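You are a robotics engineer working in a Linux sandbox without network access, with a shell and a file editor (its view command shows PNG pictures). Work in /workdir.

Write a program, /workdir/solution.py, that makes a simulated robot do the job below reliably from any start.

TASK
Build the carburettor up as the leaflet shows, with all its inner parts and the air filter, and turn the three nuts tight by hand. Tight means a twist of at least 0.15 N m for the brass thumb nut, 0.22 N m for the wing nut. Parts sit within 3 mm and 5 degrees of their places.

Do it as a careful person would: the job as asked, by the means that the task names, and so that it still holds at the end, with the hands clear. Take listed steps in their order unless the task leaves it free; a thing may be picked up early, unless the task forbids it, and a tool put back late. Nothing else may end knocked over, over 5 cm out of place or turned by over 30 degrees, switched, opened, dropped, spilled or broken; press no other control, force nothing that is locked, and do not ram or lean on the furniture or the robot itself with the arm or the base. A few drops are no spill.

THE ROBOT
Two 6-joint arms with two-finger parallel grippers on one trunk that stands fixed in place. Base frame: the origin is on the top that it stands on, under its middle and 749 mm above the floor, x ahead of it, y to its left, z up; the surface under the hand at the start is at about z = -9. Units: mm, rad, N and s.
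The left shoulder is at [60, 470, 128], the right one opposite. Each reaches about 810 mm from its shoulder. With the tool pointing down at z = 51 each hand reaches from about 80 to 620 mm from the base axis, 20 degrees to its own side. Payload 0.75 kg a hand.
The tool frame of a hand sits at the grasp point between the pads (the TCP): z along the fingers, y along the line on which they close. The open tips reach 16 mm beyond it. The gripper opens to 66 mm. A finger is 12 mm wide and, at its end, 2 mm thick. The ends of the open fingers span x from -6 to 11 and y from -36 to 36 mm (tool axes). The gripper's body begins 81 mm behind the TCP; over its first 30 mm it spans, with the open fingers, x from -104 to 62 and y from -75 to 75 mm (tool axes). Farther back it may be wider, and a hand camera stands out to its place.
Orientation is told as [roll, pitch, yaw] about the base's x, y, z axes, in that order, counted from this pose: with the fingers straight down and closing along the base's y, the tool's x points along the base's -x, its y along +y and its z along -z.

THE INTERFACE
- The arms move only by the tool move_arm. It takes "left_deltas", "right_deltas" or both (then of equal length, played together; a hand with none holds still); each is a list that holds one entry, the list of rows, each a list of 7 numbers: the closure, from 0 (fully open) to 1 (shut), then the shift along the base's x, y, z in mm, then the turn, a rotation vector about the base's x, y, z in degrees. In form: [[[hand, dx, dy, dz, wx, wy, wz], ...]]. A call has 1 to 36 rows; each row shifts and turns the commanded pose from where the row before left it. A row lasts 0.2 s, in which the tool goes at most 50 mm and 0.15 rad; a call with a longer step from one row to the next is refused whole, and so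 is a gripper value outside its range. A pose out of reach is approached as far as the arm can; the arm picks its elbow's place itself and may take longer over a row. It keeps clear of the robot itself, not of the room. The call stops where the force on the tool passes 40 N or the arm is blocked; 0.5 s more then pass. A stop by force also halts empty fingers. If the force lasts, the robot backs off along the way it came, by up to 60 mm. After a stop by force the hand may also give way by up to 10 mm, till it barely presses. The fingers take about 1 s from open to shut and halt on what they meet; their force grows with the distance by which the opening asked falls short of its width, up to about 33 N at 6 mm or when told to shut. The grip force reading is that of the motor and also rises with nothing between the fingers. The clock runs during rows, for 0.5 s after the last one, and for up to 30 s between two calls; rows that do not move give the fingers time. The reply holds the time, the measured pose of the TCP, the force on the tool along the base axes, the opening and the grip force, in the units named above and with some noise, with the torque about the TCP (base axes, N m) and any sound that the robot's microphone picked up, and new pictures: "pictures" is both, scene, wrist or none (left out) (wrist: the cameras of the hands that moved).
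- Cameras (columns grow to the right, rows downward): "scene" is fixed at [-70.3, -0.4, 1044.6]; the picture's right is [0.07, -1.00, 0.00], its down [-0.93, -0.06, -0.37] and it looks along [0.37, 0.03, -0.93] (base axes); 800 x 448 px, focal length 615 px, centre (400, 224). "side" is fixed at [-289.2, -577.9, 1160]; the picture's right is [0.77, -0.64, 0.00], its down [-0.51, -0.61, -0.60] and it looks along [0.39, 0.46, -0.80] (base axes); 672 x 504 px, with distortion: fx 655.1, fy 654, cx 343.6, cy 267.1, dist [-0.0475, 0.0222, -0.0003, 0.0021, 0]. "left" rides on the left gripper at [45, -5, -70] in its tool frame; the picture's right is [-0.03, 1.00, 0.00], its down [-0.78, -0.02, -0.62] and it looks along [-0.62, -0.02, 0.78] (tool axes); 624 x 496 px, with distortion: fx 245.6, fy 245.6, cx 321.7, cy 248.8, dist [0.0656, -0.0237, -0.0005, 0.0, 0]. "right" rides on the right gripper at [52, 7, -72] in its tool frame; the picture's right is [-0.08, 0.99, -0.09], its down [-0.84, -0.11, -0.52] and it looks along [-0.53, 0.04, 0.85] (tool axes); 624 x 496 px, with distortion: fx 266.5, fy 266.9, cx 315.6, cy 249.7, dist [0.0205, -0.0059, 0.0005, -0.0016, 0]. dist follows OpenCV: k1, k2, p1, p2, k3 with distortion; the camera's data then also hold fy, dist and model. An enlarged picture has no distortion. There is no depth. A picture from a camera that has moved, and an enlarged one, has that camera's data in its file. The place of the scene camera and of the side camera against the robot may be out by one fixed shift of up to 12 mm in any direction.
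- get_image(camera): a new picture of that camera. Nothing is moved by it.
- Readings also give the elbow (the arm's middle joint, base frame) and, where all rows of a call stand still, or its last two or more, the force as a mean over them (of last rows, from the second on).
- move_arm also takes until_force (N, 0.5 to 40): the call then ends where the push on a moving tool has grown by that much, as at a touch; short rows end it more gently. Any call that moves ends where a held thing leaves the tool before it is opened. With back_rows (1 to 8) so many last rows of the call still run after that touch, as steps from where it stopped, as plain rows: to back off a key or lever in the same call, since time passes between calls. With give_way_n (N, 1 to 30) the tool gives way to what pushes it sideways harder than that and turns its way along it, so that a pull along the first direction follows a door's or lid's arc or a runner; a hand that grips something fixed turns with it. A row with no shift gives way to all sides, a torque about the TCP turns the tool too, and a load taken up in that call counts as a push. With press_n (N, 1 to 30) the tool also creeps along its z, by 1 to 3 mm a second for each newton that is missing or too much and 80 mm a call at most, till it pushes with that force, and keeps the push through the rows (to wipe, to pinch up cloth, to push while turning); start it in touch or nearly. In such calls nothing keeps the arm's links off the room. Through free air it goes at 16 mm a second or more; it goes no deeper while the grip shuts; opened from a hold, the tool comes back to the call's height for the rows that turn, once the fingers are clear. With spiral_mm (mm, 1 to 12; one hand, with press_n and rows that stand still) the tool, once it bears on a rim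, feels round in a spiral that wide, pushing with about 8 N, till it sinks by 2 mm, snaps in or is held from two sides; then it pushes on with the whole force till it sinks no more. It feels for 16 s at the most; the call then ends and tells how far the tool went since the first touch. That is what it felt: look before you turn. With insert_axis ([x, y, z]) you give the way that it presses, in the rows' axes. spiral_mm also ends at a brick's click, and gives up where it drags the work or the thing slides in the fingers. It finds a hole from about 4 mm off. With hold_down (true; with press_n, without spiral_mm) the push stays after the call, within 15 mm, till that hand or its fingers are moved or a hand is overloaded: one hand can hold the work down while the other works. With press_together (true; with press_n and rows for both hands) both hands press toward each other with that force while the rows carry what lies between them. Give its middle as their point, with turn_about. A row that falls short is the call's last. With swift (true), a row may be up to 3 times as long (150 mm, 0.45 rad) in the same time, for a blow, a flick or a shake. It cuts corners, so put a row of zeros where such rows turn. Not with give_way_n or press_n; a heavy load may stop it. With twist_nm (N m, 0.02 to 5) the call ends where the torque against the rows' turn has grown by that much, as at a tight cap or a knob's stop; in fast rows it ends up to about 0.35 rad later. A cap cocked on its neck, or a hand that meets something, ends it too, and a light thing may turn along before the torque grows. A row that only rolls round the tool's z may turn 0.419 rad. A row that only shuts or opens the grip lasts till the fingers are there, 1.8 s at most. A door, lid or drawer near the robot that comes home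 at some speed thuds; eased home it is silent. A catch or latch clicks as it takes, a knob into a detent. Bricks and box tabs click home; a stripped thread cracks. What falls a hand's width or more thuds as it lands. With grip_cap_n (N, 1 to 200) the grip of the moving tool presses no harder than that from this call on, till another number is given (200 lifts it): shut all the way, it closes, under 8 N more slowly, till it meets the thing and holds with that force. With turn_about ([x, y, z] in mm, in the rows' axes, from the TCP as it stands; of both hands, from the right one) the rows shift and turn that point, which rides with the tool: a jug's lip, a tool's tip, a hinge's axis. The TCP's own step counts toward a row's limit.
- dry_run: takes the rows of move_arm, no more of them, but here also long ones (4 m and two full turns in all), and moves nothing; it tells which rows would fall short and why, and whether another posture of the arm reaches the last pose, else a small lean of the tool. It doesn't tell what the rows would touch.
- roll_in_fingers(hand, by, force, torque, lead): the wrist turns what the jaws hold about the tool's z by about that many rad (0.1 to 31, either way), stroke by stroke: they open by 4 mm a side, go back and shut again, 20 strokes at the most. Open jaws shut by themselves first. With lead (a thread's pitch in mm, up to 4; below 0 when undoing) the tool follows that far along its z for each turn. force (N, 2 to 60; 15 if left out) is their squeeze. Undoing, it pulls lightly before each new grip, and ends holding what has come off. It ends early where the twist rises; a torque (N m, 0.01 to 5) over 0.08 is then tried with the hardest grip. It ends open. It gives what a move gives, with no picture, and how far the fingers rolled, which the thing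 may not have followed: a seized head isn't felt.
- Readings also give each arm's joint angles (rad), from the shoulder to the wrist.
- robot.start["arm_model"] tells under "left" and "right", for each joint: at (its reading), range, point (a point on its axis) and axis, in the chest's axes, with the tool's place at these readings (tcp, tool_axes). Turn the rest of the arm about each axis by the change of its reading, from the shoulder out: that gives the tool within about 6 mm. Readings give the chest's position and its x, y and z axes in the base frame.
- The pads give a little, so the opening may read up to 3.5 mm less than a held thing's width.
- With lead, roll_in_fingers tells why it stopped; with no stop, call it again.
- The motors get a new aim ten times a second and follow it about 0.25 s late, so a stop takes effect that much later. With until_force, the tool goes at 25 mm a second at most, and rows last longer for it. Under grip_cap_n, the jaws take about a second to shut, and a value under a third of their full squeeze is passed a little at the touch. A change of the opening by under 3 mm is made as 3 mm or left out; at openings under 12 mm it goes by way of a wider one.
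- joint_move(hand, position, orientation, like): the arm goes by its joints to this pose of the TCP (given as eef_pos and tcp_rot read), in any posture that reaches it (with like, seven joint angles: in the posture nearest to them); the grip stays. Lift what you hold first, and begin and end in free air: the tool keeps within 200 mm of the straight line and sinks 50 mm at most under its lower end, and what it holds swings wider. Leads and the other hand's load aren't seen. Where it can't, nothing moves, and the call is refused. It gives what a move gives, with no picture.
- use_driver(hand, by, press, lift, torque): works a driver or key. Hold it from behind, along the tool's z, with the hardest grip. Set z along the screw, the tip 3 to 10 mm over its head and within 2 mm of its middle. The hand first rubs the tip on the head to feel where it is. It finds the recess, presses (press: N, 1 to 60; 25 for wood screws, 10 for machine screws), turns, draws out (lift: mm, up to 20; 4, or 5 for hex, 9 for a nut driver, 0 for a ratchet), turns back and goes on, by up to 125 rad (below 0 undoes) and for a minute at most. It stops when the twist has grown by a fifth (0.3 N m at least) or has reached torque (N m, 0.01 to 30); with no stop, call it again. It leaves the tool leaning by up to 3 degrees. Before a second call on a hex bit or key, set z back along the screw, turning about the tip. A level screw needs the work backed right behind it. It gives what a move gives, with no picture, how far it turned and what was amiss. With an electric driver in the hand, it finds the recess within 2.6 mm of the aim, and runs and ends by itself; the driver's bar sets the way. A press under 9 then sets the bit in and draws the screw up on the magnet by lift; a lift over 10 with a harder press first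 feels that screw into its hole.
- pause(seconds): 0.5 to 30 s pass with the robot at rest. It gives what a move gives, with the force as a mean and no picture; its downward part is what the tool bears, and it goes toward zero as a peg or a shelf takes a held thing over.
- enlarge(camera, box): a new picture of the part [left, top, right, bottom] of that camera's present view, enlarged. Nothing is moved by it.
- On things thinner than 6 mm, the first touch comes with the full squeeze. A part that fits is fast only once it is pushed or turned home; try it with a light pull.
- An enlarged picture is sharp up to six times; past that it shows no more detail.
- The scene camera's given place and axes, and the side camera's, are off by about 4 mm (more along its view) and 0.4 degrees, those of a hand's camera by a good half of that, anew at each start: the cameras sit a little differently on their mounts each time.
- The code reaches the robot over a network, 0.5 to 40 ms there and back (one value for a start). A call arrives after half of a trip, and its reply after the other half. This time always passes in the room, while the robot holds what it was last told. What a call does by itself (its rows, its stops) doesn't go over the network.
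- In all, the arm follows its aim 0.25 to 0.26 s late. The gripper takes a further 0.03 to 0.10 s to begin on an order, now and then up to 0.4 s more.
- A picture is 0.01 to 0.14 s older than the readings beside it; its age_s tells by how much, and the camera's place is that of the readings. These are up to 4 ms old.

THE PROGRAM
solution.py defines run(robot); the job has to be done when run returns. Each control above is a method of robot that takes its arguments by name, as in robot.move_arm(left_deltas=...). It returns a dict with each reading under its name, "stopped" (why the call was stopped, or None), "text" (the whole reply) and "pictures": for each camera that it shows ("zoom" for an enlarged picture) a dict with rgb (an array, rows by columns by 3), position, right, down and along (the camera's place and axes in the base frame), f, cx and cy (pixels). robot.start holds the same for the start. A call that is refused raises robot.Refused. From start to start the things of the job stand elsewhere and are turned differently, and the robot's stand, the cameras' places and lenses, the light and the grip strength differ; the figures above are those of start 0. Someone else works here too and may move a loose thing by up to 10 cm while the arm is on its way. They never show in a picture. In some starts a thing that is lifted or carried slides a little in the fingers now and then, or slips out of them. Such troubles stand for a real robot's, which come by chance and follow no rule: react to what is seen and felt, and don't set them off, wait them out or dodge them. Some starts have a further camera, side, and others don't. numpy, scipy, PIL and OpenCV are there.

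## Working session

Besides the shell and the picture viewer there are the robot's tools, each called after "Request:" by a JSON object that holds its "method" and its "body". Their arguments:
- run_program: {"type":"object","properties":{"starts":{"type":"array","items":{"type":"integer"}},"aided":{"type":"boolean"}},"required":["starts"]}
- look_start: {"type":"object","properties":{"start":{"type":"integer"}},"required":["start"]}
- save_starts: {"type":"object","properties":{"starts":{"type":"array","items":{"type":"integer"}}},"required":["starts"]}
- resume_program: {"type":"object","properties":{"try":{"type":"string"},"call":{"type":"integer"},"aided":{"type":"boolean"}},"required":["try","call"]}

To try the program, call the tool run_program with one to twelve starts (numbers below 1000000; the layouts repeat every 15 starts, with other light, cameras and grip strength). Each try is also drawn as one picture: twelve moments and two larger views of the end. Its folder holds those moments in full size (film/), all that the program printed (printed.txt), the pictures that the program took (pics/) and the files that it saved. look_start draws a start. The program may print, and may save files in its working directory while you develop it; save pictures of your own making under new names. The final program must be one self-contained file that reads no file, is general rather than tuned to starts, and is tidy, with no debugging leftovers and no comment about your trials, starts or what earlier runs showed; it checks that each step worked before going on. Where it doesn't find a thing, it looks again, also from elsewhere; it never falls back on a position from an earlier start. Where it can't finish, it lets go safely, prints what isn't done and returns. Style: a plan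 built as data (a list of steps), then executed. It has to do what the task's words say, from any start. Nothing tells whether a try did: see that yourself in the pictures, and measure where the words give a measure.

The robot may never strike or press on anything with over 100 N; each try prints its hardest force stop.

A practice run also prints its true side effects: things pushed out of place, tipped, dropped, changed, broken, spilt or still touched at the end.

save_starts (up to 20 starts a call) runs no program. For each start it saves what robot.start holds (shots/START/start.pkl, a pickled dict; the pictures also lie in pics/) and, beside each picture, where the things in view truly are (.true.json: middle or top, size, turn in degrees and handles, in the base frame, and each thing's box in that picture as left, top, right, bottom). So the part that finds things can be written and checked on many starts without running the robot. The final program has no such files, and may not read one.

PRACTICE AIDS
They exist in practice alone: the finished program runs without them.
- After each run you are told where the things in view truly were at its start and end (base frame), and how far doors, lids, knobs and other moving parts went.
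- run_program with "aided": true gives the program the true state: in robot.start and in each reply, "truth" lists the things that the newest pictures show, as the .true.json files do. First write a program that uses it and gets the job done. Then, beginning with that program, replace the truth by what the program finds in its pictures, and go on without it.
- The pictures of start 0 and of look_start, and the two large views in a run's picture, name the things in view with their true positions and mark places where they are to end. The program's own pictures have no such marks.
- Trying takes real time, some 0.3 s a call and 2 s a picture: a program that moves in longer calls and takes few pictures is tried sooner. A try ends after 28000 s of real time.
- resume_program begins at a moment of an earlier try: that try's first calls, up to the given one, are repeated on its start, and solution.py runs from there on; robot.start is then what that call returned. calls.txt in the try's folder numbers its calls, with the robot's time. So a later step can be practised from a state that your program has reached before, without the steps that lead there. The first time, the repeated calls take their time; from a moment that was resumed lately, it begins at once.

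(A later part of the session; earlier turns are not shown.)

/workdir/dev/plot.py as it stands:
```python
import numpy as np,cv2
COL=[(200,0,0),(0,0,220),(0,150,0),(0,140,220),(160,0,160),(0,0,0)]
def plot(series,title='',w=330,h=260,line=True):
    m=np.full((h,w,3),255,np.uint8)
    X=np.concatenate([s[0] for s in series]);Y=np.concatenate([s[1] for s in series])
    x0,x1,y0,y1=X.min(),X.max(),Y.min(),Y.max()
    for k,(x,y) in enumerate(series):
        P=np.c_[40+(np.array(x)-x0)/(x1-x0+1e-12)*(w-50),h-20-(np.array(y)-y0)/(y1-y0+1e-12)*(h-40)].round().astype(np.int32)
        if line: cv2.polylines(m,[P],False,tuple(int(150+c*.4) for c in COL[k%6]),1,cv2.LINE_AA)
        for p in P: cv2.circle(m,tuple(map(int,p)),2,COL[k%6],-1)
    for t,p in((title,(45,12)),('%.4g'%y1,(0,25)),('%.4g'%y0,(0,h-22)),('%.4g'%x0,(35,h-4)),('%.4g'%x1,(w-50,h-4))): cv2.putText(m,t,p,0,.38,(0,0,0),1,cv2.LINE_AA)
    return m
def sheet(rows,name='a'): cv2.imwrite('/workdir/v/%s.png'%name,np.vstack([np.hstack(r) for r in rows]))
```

View /workdir/v/a.png

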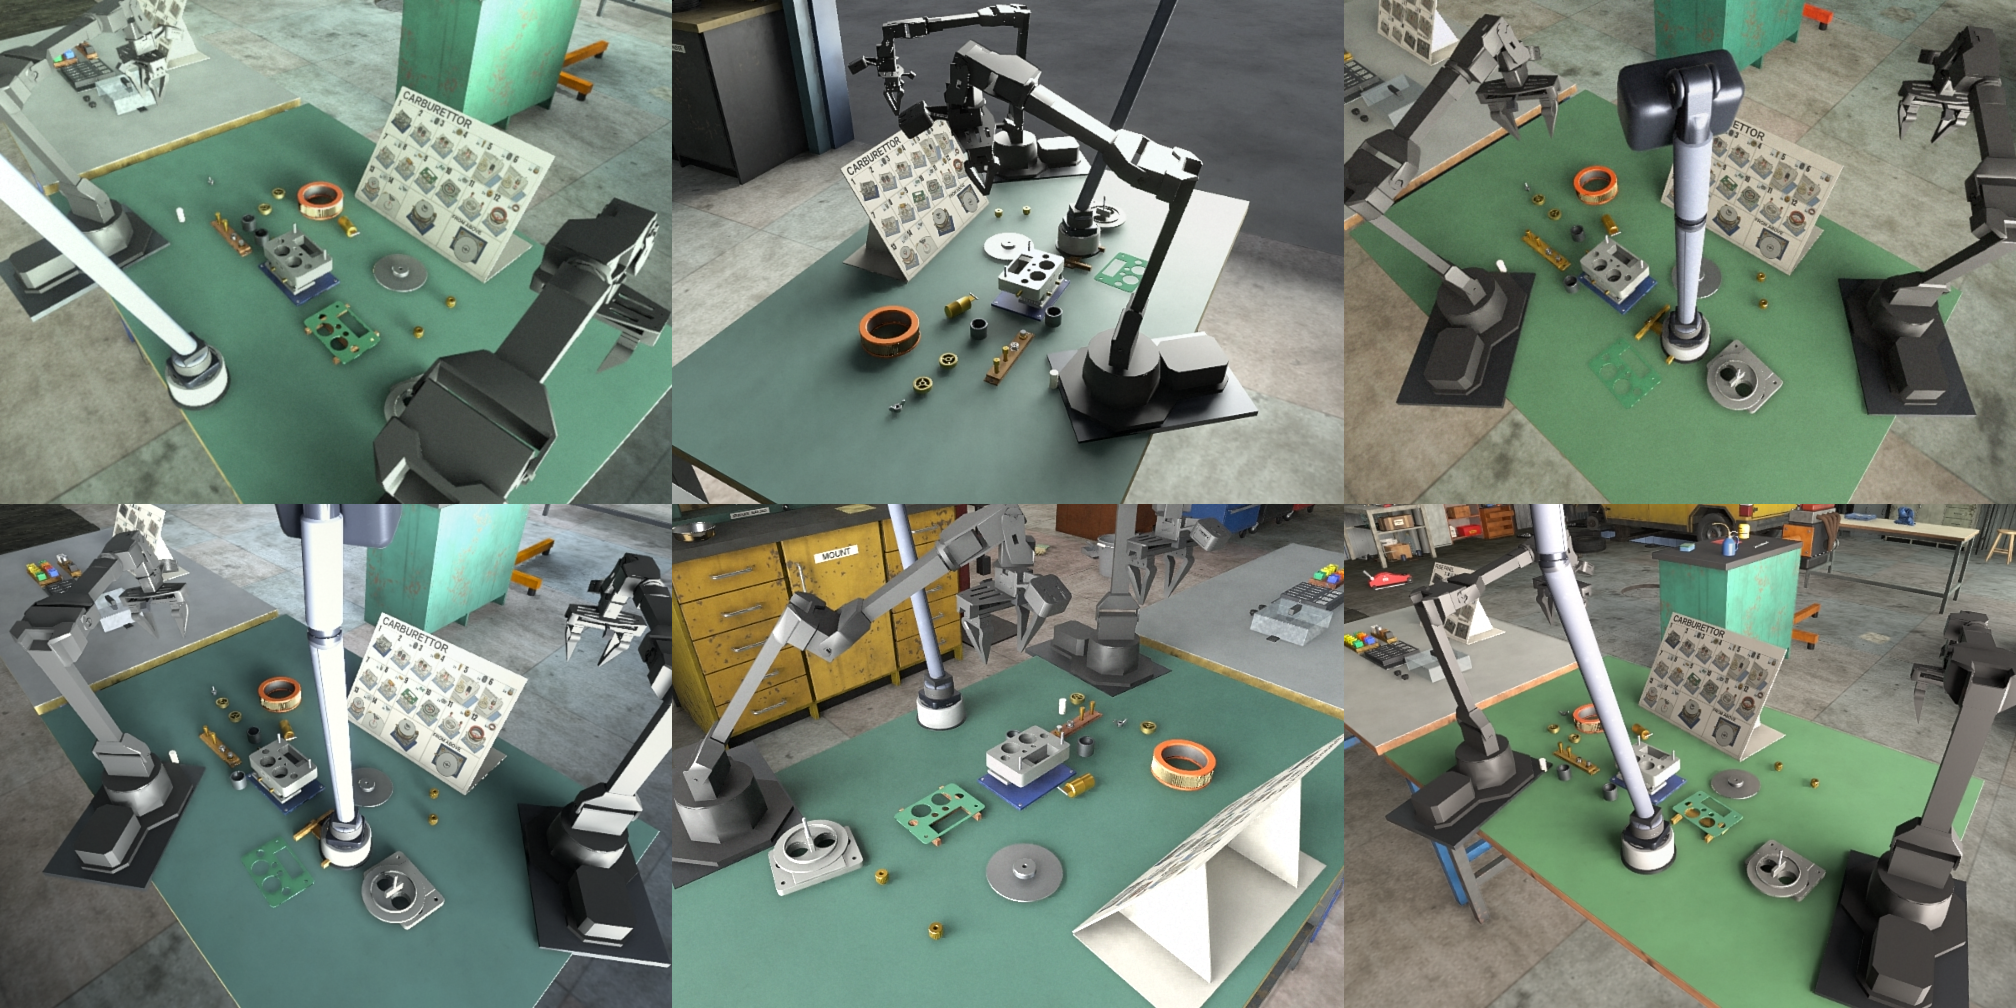

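```bash
cd /workdir && ls -la . src dev runs && cat src/10_geometry.py src/20_shapes.py
```

```text
.:
total 48
drwxr-xr-x  9 agent agent 4096 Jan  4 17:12 .
drwxr-xr-x 22 root  root  4096 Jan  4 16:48 ..
drwxr-xr-x  2 agent agent 4096 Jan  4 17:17 dev
-rwxr-xr-x  1 agent agent  865 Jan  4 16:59 m.py
drwxr-xr-x  2 agent agent 4096 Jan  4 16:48 pics
drwxr-xr-x  9 agent agent 4096 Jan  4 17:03 runs
drwxr-xr-x 37 agent agent 4096 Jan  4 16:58 shots
-rw-r--r--  1 agent agent 5144 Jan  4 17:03 solution.py
drwxr-xr-x  2 agent agent 4096 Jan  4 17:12 src
drwxr-xr-x  3 agent agent 4096 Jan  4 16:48 start0
drwxr-xr-x  2 agent agent 4096 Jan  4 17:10 v

dev:
total 100
drwxr-xr-x 2 agent agent  4096 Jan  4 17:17 .
drwxr-xr-x 9 agent agent  4096 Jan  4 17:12 ..
-rw-r--r-- 1 agent agent 11852 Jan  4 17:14 006_start22.pkl
-rw-r--r-- 1 agent agent 11832 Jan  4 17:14 006_start23.pkl
-rw-r--r-- 1 agent agent 16205 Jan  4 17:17 _all.py
-rw-r--r-- 1 agent agent 10750 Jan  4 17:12 cal22.pkl
-rw-r--r-- 1 agent agent  3168 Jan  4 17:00 kin0.py
-rw-r--r-- 1 agent agent  1685 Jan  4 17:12 lib.py
-rw-r--r-- 1 agent agent  1071 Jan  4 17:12 meas.py
-rw-r--r-- 1 agent agent   918 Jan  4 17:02 plot.py
-rw-r--r-- 1 agent agent   789 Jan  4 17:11 rect.py
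-rw-r--r-- 1 agent agent  1927 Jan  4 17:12 t1.py
-rw-r--r-- 1 agent agent  1545 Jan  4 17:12 t2.py
-rw-r--r-- 1 agent agent   972 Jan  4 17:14 t3.py
-rw-r--r-- 1 agent agent  2290 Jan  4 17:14 t4.py
-rw-r--r-- 1 agent agent  1231 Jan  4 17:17 t5.py

runs:
total 36
drwxr-xr-x 9 agent agent 4096 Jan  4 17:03 .
drwxr-xr-x 9 agent agent 4096 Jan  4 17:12 ..
drwxr-xr-x 4 agent agent 4096 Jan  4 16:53 002_start1
drwxr-xr-x 4 agent agent 4096 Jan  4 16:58 004_start1
drwxr-xr-x 4 agent agent 4096 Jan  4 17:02 005_start0
drwxr-xr-x 4 agent agent 4096 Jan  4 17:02 005_start23
drwxr-xr-x 4 agent agent 4096 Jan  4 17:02 005_start5
drwxr-xr-x 4 agent agent 4096 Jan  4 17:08 006_start22
drwxr-xr-x 4 agent agent 4096 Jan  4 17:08 006_start23

src:
total 28
drwxr-xr-x 2 agent agent 4096 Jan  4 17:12 .
drwxr-xr-x 9 agent agent 4096 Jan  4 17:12 ..
-rw-r--r-- 1 agent agent 2373 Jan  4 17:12 10_geometry.py
-rw-r--r-- 1 agent agent 7419 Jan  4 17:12 20_shapes.py
-rw-r--r-- 1 agent agent 6413 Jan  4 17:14 30_vision.py
"""Builds up the carburettor from its leaflet with the two arms.

Every part is a small edge model. The fixed cameras find the parts, the hand cameras measure
them, and pictures of the carburettor's body tell where each hand truly is. PLAN, at the end of
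this file, lists the steps; run() executes them and checks each one before it goes on.
"""
from dataclasses import dataclass, field
from functools import cached_property

import cv2
import numpy as np
from scipy.optimize import least_squares
from scipy.spatial.transform import Rotation

# ---------------------------------------------------------------------------------------------
# Poses: 4 x 4 matrices, in mm and rad
# ---------------------------------------------------------------------------------------------

DEG = np.pi / 180
norm = np.linalg.norm


def pose(place=(0, 0, 0), turn=(0, 0, 0)):
    """A pose from a place and a rotation vector or matrix."""
    turn = np.asarray(turn, float)
    out = np.eye(4)
    out[:3, :3] = turn if turn.ndim == 2 else cv2.Rodrigues(turn)[0]
    out[:3, 3] = place
    return out


def upright(x=0.0, y=0.0, z=0.0, yaw=0.0):
    return pose((x, y, z), (0, 0, yaw))


def inverse(frame):
    return pose(-frame[:3, :3].T @ frame[:3, 3], frame[:3, :3].T)


def apply(frame, points):
    return np.asarray(points, float) @ frame[:3, :3].T + frame[:3, 3]


def nudged(frame, change):
    """The frame shifted by change[:3] and turned about its own origin by change[3:]."""
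    return pose(frame[:3, 3] + change[:3], pose(turn=change[3:6])[:3, :3] @ frame[:3, :3])


def difference(goal, frame):
    """The change that nudges the frame to the goal."""
    turn = Rotation.from_matrix(goal[:3, :3] @ frame[:3, :3].T).as_rotvec()
    return np.r_[goal[:3, 3] - frame[:3, 3], turn]


def raised(frame, height):
    return upright(z=height) @ frame


def yaw_of(frame):
    return np.arctan2(-frame[0, 1], frame[1, 1])


def lean_of(frame):
    return np.arccos(np.clip(frame[2, 2], -1, 1))


def wrap(angle):
    return (angle + np.pi) % (2 * np.pi) - np.pi


def unit(vectors):
    return vectors / np.maximum(norm(vectors, axis=-1, keepdims=True), 1e-9)


def turn_between(first, second):
    """The shortest rotation vector that takes one unit vector to another."""
    axis = np.cross(first, second)
    return unit(axis) * np.arctan2(norm(axis), np.dot(first, second))


# ---------------------------------------------------------------------------------------------
# Shapes: parts are stacks of prisms whose outlines and holes are boxes with round corners
# ---------------------------------------------------------------------------------------------


@dataclass(frozen=True)
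class Outline:
    half_x: float
    half_y: float
    corner: float = 0.0
    x: float = 0.0
    y: float = 0.0

    def distance(self, points):
        """How far the points lie outside (negative: inside)."""
        u = np.abs(points[..., 0] - self.x) - self.half_x + self.corner
        v = np.abs(points[..., 1] - self.y) - self.half_y + self.corner
        outside = np.hypot(np.maximum(u, 0), np.maximum(v, 0))
        return outside + np.minimum(np.maximum(u, v), 0) - self.corner

    def samples(self):
        """Points along the outline, and their outward normals."""
        if self.corner == self.half_x:
            angles = np.linspace(0, 2 * np.pi, int(17 * self.corner ** 0.5), endpoint=False)
            normals = np.c_[np.cos(angles), np.sin(angles)]
            return normals * self.corner + (self.x, self.y), normals
        points, normals = [], []
        for nx, ny in (1, 0), (0, 1), (-1, 0), (0, -1):
            half = (self.half_y if nx else self.half_x) - self.corner
            count = int(1 + 6 * half ** 0.5)
            for along in (np.arange(count) * 2 + 1 - count) / count * half:
                points.append((nx * self.half_x + ny * along, ny * self.half_y + nx * along))
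                normals.append((nx, ny))
        return np.array(points) + (self.x, self.y), np.array(normals, float)


def circle(radius, x=0.0, y=0.0):
    return Outline(radius, radius, radius, x, y)


def pair(radius, x, y):
    return circle(radius, -x, y), circle(radius, x, y)


def at_height(points, z):
    return np.c_[points, np.full(len(points), z)]


@dataclass
class Prism:
    colour: str
    bottom: float
    top: float
    outline: Outline
    holes: tuple = ()
    bevel: float = 0.0
    blind: bool = False
    frame: np.ndarray = field(default_factory=pose)

    @cached_property
    def rims(self):
        """Per edge sample: place, direction, and the normals of the two faces that meet there."""
        b, root = self.bevel, 0.5 ** 0.5
        corners = [(b, 0, (0, 1), (root, root)), (0, b, (root, root), (1, 0))]
        rows = []
        for shape in (self.outline, *self.holes):
            points, normals = shape.samples()
            normals = normals if shape is self.outline else -normals
            along = at_height(normals[:, ::-1] * (-1, 1), 0)
            ends = (self.top, 1), (self.bottom, -1)
            for z, up in ends[:1] if self.blind and shape is not self.outline else ends:
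                for inset, drop, *faces in corners if b else [(0, 0, (0, 1), (1, 0))]:
                    faces = [at_height(normals * out, rise * up) for out, rise in faces]
                    rows.append([at_height(points - normals * inset, z - up * drop), along, *faces])
        return np.concatenate(rows, axis=1)

    @cached_property
    def face(self):
        """Points spread over the top face."""
        shape, grid = self.outline, np.linspace(-1, 1, 45)
        points = np.dstack(np.meshgrid(grid * shape.half_x + shape.x, grid * shape.half_y + shape.y))
        depth = self.depth(points)
        points = points[depth > min(2.0, 0.6 * depth.max())]
        chosen = np.linspace(0, len(points) - 1, int(6 + (shape.half_x * shape.half_y) ** 0.5 / 2))
        return apply(self.frame, at_height(points[chosen.astype(int)], self.top))

    def depth(self, points):
        """How far the points lie inside the material, seen along the prism."""
        depth = -self.outline.distance(points)
        for hole in self.holes:
            depth = np.minimum(depth, hole.distance(points))
        return depth

    def edges(self, eye):
        """The edge samples that face the eye: places, directions and which are silhouette."""
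        eye = apply(inverse(self.frame), eye)
        points, along, first, second = self.rims
        facing = sum(((eye - points) * face).sum(1) > 0 for face in (first, second))
        points, along, outer = points[facing > 0], along[facing > 0], facing[facing > 0] == 1
        shape = self.outline
        to_eye = eye[:2] - (shape.x, shape.y)
        if shape.corner == shape.half_x < norm(to_eye) and self.top - self.bottom > 4:
            heights = np.arange(self.bottom + self.bevel + 0.7, self.top - self.bevel, 1.2)
            for side in -1, 1:
                angle = np.arctan2(*to_eye[::-1]) + side * np.arccos(shape.corner / norm(to_eye))
                foot = shape.x + shape.corner * np.cos(angle), shape.y + shape.corner * np.sin(angle)
                points = np.r_[points, [(*foot, z) for z in heights]]
                along = np.r_[along, [(0, 0, 1)] * len(heights)]
                outer = np.r_[outer, [True] * len(heights)]
        return apply(self.frame, points), along @ self.frame[:3, :3].T, outer

    def hides(self, points, eye, margin):
        """Which points the prism, grown by the margin, hides from the eye."""
        local = inverse(self.frame)
        points, shape = apply(local, points), self.outline
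        rays = unit(apply(local, eye) - points)
        margin -= 0.05 + 0.55 * self.bevel
        rise = np.where(np.abs(rays[:, 2]) < 1e-6, 1e-6, rays[:, 2])
        ends = (np.array([[self.bottom - margin], [self.top + margin]]) - points[:, 2]) / rise
        flat = np.maximum(norm(rays[:, :2], axis=1), 1e-6)
        middle = (((shape.x, shape.y) - points[:, :2]) * rays[:, :2]).sum(1) / flat ** 2
        half = (np.hypot(shape.half_x, shape.half_y) - 0.41 * shape.corner + margin) / flat
        first = np.maximum(np.maximum(ends.min(0), middle - half), 0)
        last = np.minimum(ends.max(0), middle + half)
        hidden = first < last
        steps = np.linspace(first[hidden], last[hidden], 7)[..., None]
        hidden[hidden] = (self.depth(points[hidden] + steps * rays[hidden]) > -margin).any(0)
        return hidden


@dataclass
class Solid:
    """Prisms at the size that the parts have at this start."""
    prisms: list
    scale: float

    def eye(self, frame, picture):
        return apply(inverse(frame), picture.eye) / self.scale

    def hides(self, frame, picture, points, margin=0.0):
        local, eye = apply(inverse(frame), points) / self.scale, self.eye(frame, picture)
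        return np.any([prism.hides(local, eye, margin) for prism in self.prisms], axis=0)

    def edges(self, frame, picture):
        """The edge samples in view, in the base frame: places, directions and weights."""
        found = [prism.edges(self.eye(frame, picture)) for prism in self.prisms]
        points, along, outer = map(np.concatenate, zip(*found))
        points = apply(frame, points * self.scale)
        seen = ~self.hides(frame, picture, points)
        return points[seen], along[seen] @ frame[:3, :3].T, np.where(outer[seen], 1.0, 0.5)

    def faces(self, frame, picture):
        """Points in view on the solid, in the base frame, and the colours that they have."""
        points = apply(frame, np.concatenate([prism.face for prism in self.prisms]) * self.scale)
        colours = np.array([prism.colour for prism in self.prisms for _ in prism.face])
        seen = ~self.hides(frame, picture, points)
        return points[seen], colours[seen]
```

```bash
cd /workdir && cat src/30_vision.py dev/lib.py dev/meas.py
```

```text
# ---------------------------------------------------------------------------------------------
# Vision
# ---------------------------------------------------------------------------------------------


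def camera_pose(data):
    axes = Rotation.from_matrix(np.array([data["right"], data["down"], data["along"]]).T)
    return pose(data["position"], axes.as_matrix())


class Picture:
    """A picture without distortion, and the pose that its camera is thought to have."""

    def __init__(self, data, frame):
        self.rgb = np.ascontiguousarray(data["rgb"], np.uint8)
        self.focal = np.array([data["f"], data.get("fy", data["f"])])
        self.centre = np.array([data["cx"], data["cy"]]) - 0.5
        self.size = np.array(self.rgb.shape[1::-1])
        self.frame = frame
        self.masked = np.zeros(self.rgb.shape[:2], np.uint8)

    @property
    def eye(self):
        return self.frame[:3, 3]

    def project(self, points):
        local = (points - self.eye) @ self.frame[:3, :3]
        return local[..., :2] / np.maximum(local[..., 2:], 1.0) * self.focal + self.centre

    def on_level(self, pixels, z):
        """Where the rays through these pixels meet the level z."""
        rays = at_height((np.atleast_2d(pixels) - self.centre) / self.focal, 1) @ self.frame[:3, :3].T
        return self.eye + rays * (z - self.eye[2]) / np.minimum(rays[:, 2:], -1e-3)

    def pixels_per_mm(self, point):
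        return self.focal[0] / max((point - self.eye) @ self.frame[:3, 2], 30.0)

    def cells(self, pixels):
        """Row and column of each pixel, and whether the picture shows the scene there."""
        cells = np.rint(pixels).astype(np.int32)
        inner = np.clip(cells, 2, self.size - 3)
        rows, columns = inner[..., 1], inner[..., 0]
        return rows, columns, (cells == inner).all(-1) & (self.masked[rows, columns] == 0)

    def normals(self, points, along):
        return unit(self.project(points + 0.1 * along) - self.project(points))[:, ::-1] * (1, -1)

    @cached_property
    def smooth(self):
        return cv2.GaussianBlur(self.rgb.astype(np.float32), (0, 0), 1.0)

    @cached_property
    def grain(self):
        first, second = self.smooth[::3, 2::3], self.smooth[::3, :-2:3]
        return np.clip(np.median(norm(first - second, axis=2) / (first.mean(2) + 12) ** 0.5), 0.07, 0.24)

    def noise(self, colours):
        """How large a gradient the grain alone makes among these colours."""
        return self.grain * (colours.mean(-1) + 12) ** 0.5

    def crossings(self, pixels, normals, reach):
        """Offsets and strengths of the edges met along each normal."""
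        steps = np.arange(-reach - 2, reach + 3)
        lines = pixels[:, None] + steps[:, None] * normals[:, None]
        sideways = normals[:, None, ::-1] * (1, -1)
        left, middle, right = (
            cv2.remap(self.smooth, (lines + k * sideways).astype(np.float32), None,
                      cv2.INTER_LINEAR, borderMode=cv2.BORDER_REPLICATE) for k in (-1.5, 0, 1.5))
        mean = (left + middle + right) / 3
        across = norm(mean[:, 2:] - mean[:, :-2], axis=2)
        before, here, after = across[:, :-2], across[:, 1:-1], across[:, 2:]
        clear = here / self.noise(mean[:, 2:-2])
        slanted = norm(right - left, axis=2)[:, 2:-2] > 0.75 * here
        peak = (here > before) & (here >= after) & (clear > 2.2) & ~slanted
        fine = np.where(peak, (after - before) / np.maximum(4 * here - 2 * (before + after), 1e-6), 0)
        return steps[2:-2] + fine, np.where(peak, clear ** 2 / (clear ** 2 + 36), 0)


@dataclass
class Fit:
    frame: np.ndarray
    scale: float
    support: float
    information: np.ndarray


def align(offsets, strengths, slopes, weights, prior, wanted, reach, sharp):
    """The change that puts edge samples on the picture's edges, with a narrowing tolerance.

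    slopes tell how each sample moves along its normal; prior pulls the change towards wanted.
    Returns the change, the share of the samples that lie on an edge and their information.
    """
    change = np.zeros(slopes.shape[1])
    for width in np.r_[np.geomspace(max(reach / 2.5, sharp), sharp, 8), sharp, sharp]:
        likely = strengths * np.exp(-0.5 * ((offsets - (slopes @ change)[:, None]) / width) ** 2)
        total = likely.sum(1)
        targets = (likely * offsets).sum(1) / (total + 1e-9)
        trust = weights * total / (total + 0.15)
        weighted = slopes.T * trust / (4 * width ** 2)
        change = np.linalg.solve(weighted @ slopes + prior, weighted @ targets + prior @ wanted)
    return change, 1.15 * trust.sum() / weights.sum(), weighted @ slopes


def fit(solid, frame, picture, doubt, reach=2.0, others=(), centre=None):
    """Refines the solid's pose in a picture.

    doubt holds the deviations allowed from centre (else from frame): shift, turn and scale.
    reach is how far, in mm, edges are sought; others are (solid, pose) that may hide it.
    """
    centre = frame if centre is None else centre
    prior = np.diag(np.r_[doubt, 1e-6][:7] ** -2.0)
    scale, support, information = solid.scale, 0.0, np.zeros((7, 7))
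    zoom = picture.pixels_per_mm(frame[:3, 3])
    sharp = max(0.8, 0.12 * zoom)
    for span in reach * zoom, reach * zoom / 2.5, 0:
        span = int(max(span, 3 * sharp + 1))
        points, along, weights = Solid(solid.prisms, scale).edges(frame, picture)
        seen = picture.cells(picture.project(points))[2]
        for other, place in others:
            seen &= ~other.hides(place, picture, points, 1.0)
        if seen.sum() < 20:
            return Fit(frame, scale, 0.0, information)
        points, weights = points[seen], weights[seen]
        pixels, normals = picture.project(points), picture.normals(points, along[seen])
        shift = np.stack([((picture.project(points + 0.05 * axis) - pixels) * normals).sum(1) / 0.05
                          for axis in np.eye(3)], axis=1)
        arms = points - frame[:3, 3]
        slopes = np.c_[shift, np.cross(arms, shift), (arms * shift).sum(1) / scale]
        wanted = np.r_[difference(centre, frame), solid.scale - scale]
        change, support, information = align(*picture.crossings(pixels, normals, span), slopes,
                                             weights, prior, wanted, span, sharp)
        frame, scale = nudged(frame, change), scale + change[6]
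    return Fit(frame, scale, support, information)


import glob,pickle,sys,time
_src=''.join(open(f).read() for f in sorted(glob.glob('/workdir/src/[1-8]*.py')))
open('/workdir/dev/_all.py','w').write(_src)
def dbg(*a,**k): pass
exec(compile(_src,'/workdir/dev/_all.py','exec'))
np.set_printoptions(precision=2,suppress=True,linewidth=200)
def load(run):
    L=pickle.load(open(f'/workdir/runs/{run}/log.pkl','rb')); out={}
    for l in L:
        if 'pic' in l:
            l['path']=f'/workdir/runs/{run}/'+l['name']; out[int(l['name'][1:4])]=l
    return out
def getpic(l):
    d=dict(l['pic'],rgb=cv2.imread(l['path'])[:,:,::-1]); return Picture(d,camera_pose(d))
def draw(p,items,txt='',k=1):
    m=p.rgb[:,:,::-1].copy()
    if k!=1: m=cv2.resize(m,None,fx=k,fy=k,interpolation=cv2.INTER_CUBIC)
    for i,(s,f) in enumerate(items):
        P,_,w=s.edges(f,p)
        for u,ww in zip((p.project(P)+.5)*k-.5,w):
            if abs(u).max()<5000: cv2.circle(m,tuple((u*16).round().astype(int).tolist()),12,[(0,0,255),(255,0,255),(255,255,0)][i%3] if ww==1 else (255,80,0),-1,cv2.LINE_AA,4)
    cv2.putText(m,txt,(4,14),0,.45,(0,0,0),3); cv2.putText(m,txt,(4,14),0,.45,(0,255,255),1)
    return m
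def sheet(ims,cols=3,name='a',sc=1):
    if sc!=1: ims=[cv2.resize(m,None,fx=sc,fy=sc,interpolation=cv2.INTER_AREA) for m in ims]
    h=max(m.shape[0] for m in ims); w=max(m.shape[1] for m in ims); rows=-(-len(ims)//cols)
    M=np.zeros((rows*h,cols*w,3),np.uint8)
    for i,m in enumerate(ims): M[i//cols*h:i//cols*h+m.shape[0],i%cols*w:i%cols*w+m.shape[1]]=m
    cv2.imwrite('/workdir/v/'+name+'.png',M)
def toolpose(r,side): return pose(r[side+'_eef_pos'],Rotation.from_euler('xyz',r[side+'_tcp_rot']).as_matrix()@np.diag([-1.,1,-1]))
from lib import *
from plot import plot
def support(S,F,p,sharp=.7):
    P,A,w=S.edges(F,p); ok=p.cells(p.project(P))[2]; P,A,w=P[ok],A[ok],w[ok]
    o,s=p.crossings(p.project(P),p.normals(P,A),3)
    return (w*((s*np.exp(-.5*(o/sharp)**2)).max(1)-.25)).sum()
def scan(make,par,views,names,rng,n=21,sharp=.7,plots=None):
    """views: [pic,frame,scale]"""
    for k in names:
        r=rng[k] if isinstance(rng,dict) else rng
        vs=par[k]+np.linspace(-r,r,n); ys=[]
        for v in vs:
            m=make(**{**par,k:v}); ys.append(sum(support(Solid(m,s),F,p,sharp) for p,F,s in views))
        ys=np.array(ys); j=ys.argmax(); v=vs[j]
        if 0<j<n-1: v+=(vs[1]-vs[0])*.5*(ys[j+1]-ys[j-1])/(2*ys[j]-ys[j-1]-ys[j+1]+1e-9)
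        par[k]=round(float(v),2)
        if plots is not None: plots.append(plot([(vs,ys)],'%s %.2f'%(k,v),260,180))
    return par
def refit(make,par,views,doubt=[10]*3+[.1]*3,reach=1.5):
    m=make(**par); o=[]
    for v in views:
        f=fit(Solid(m,v[2]),v[1],v[0],doubt,reach); v[1]=f.frame; o.append(f.support)
    return np.array(o)
```

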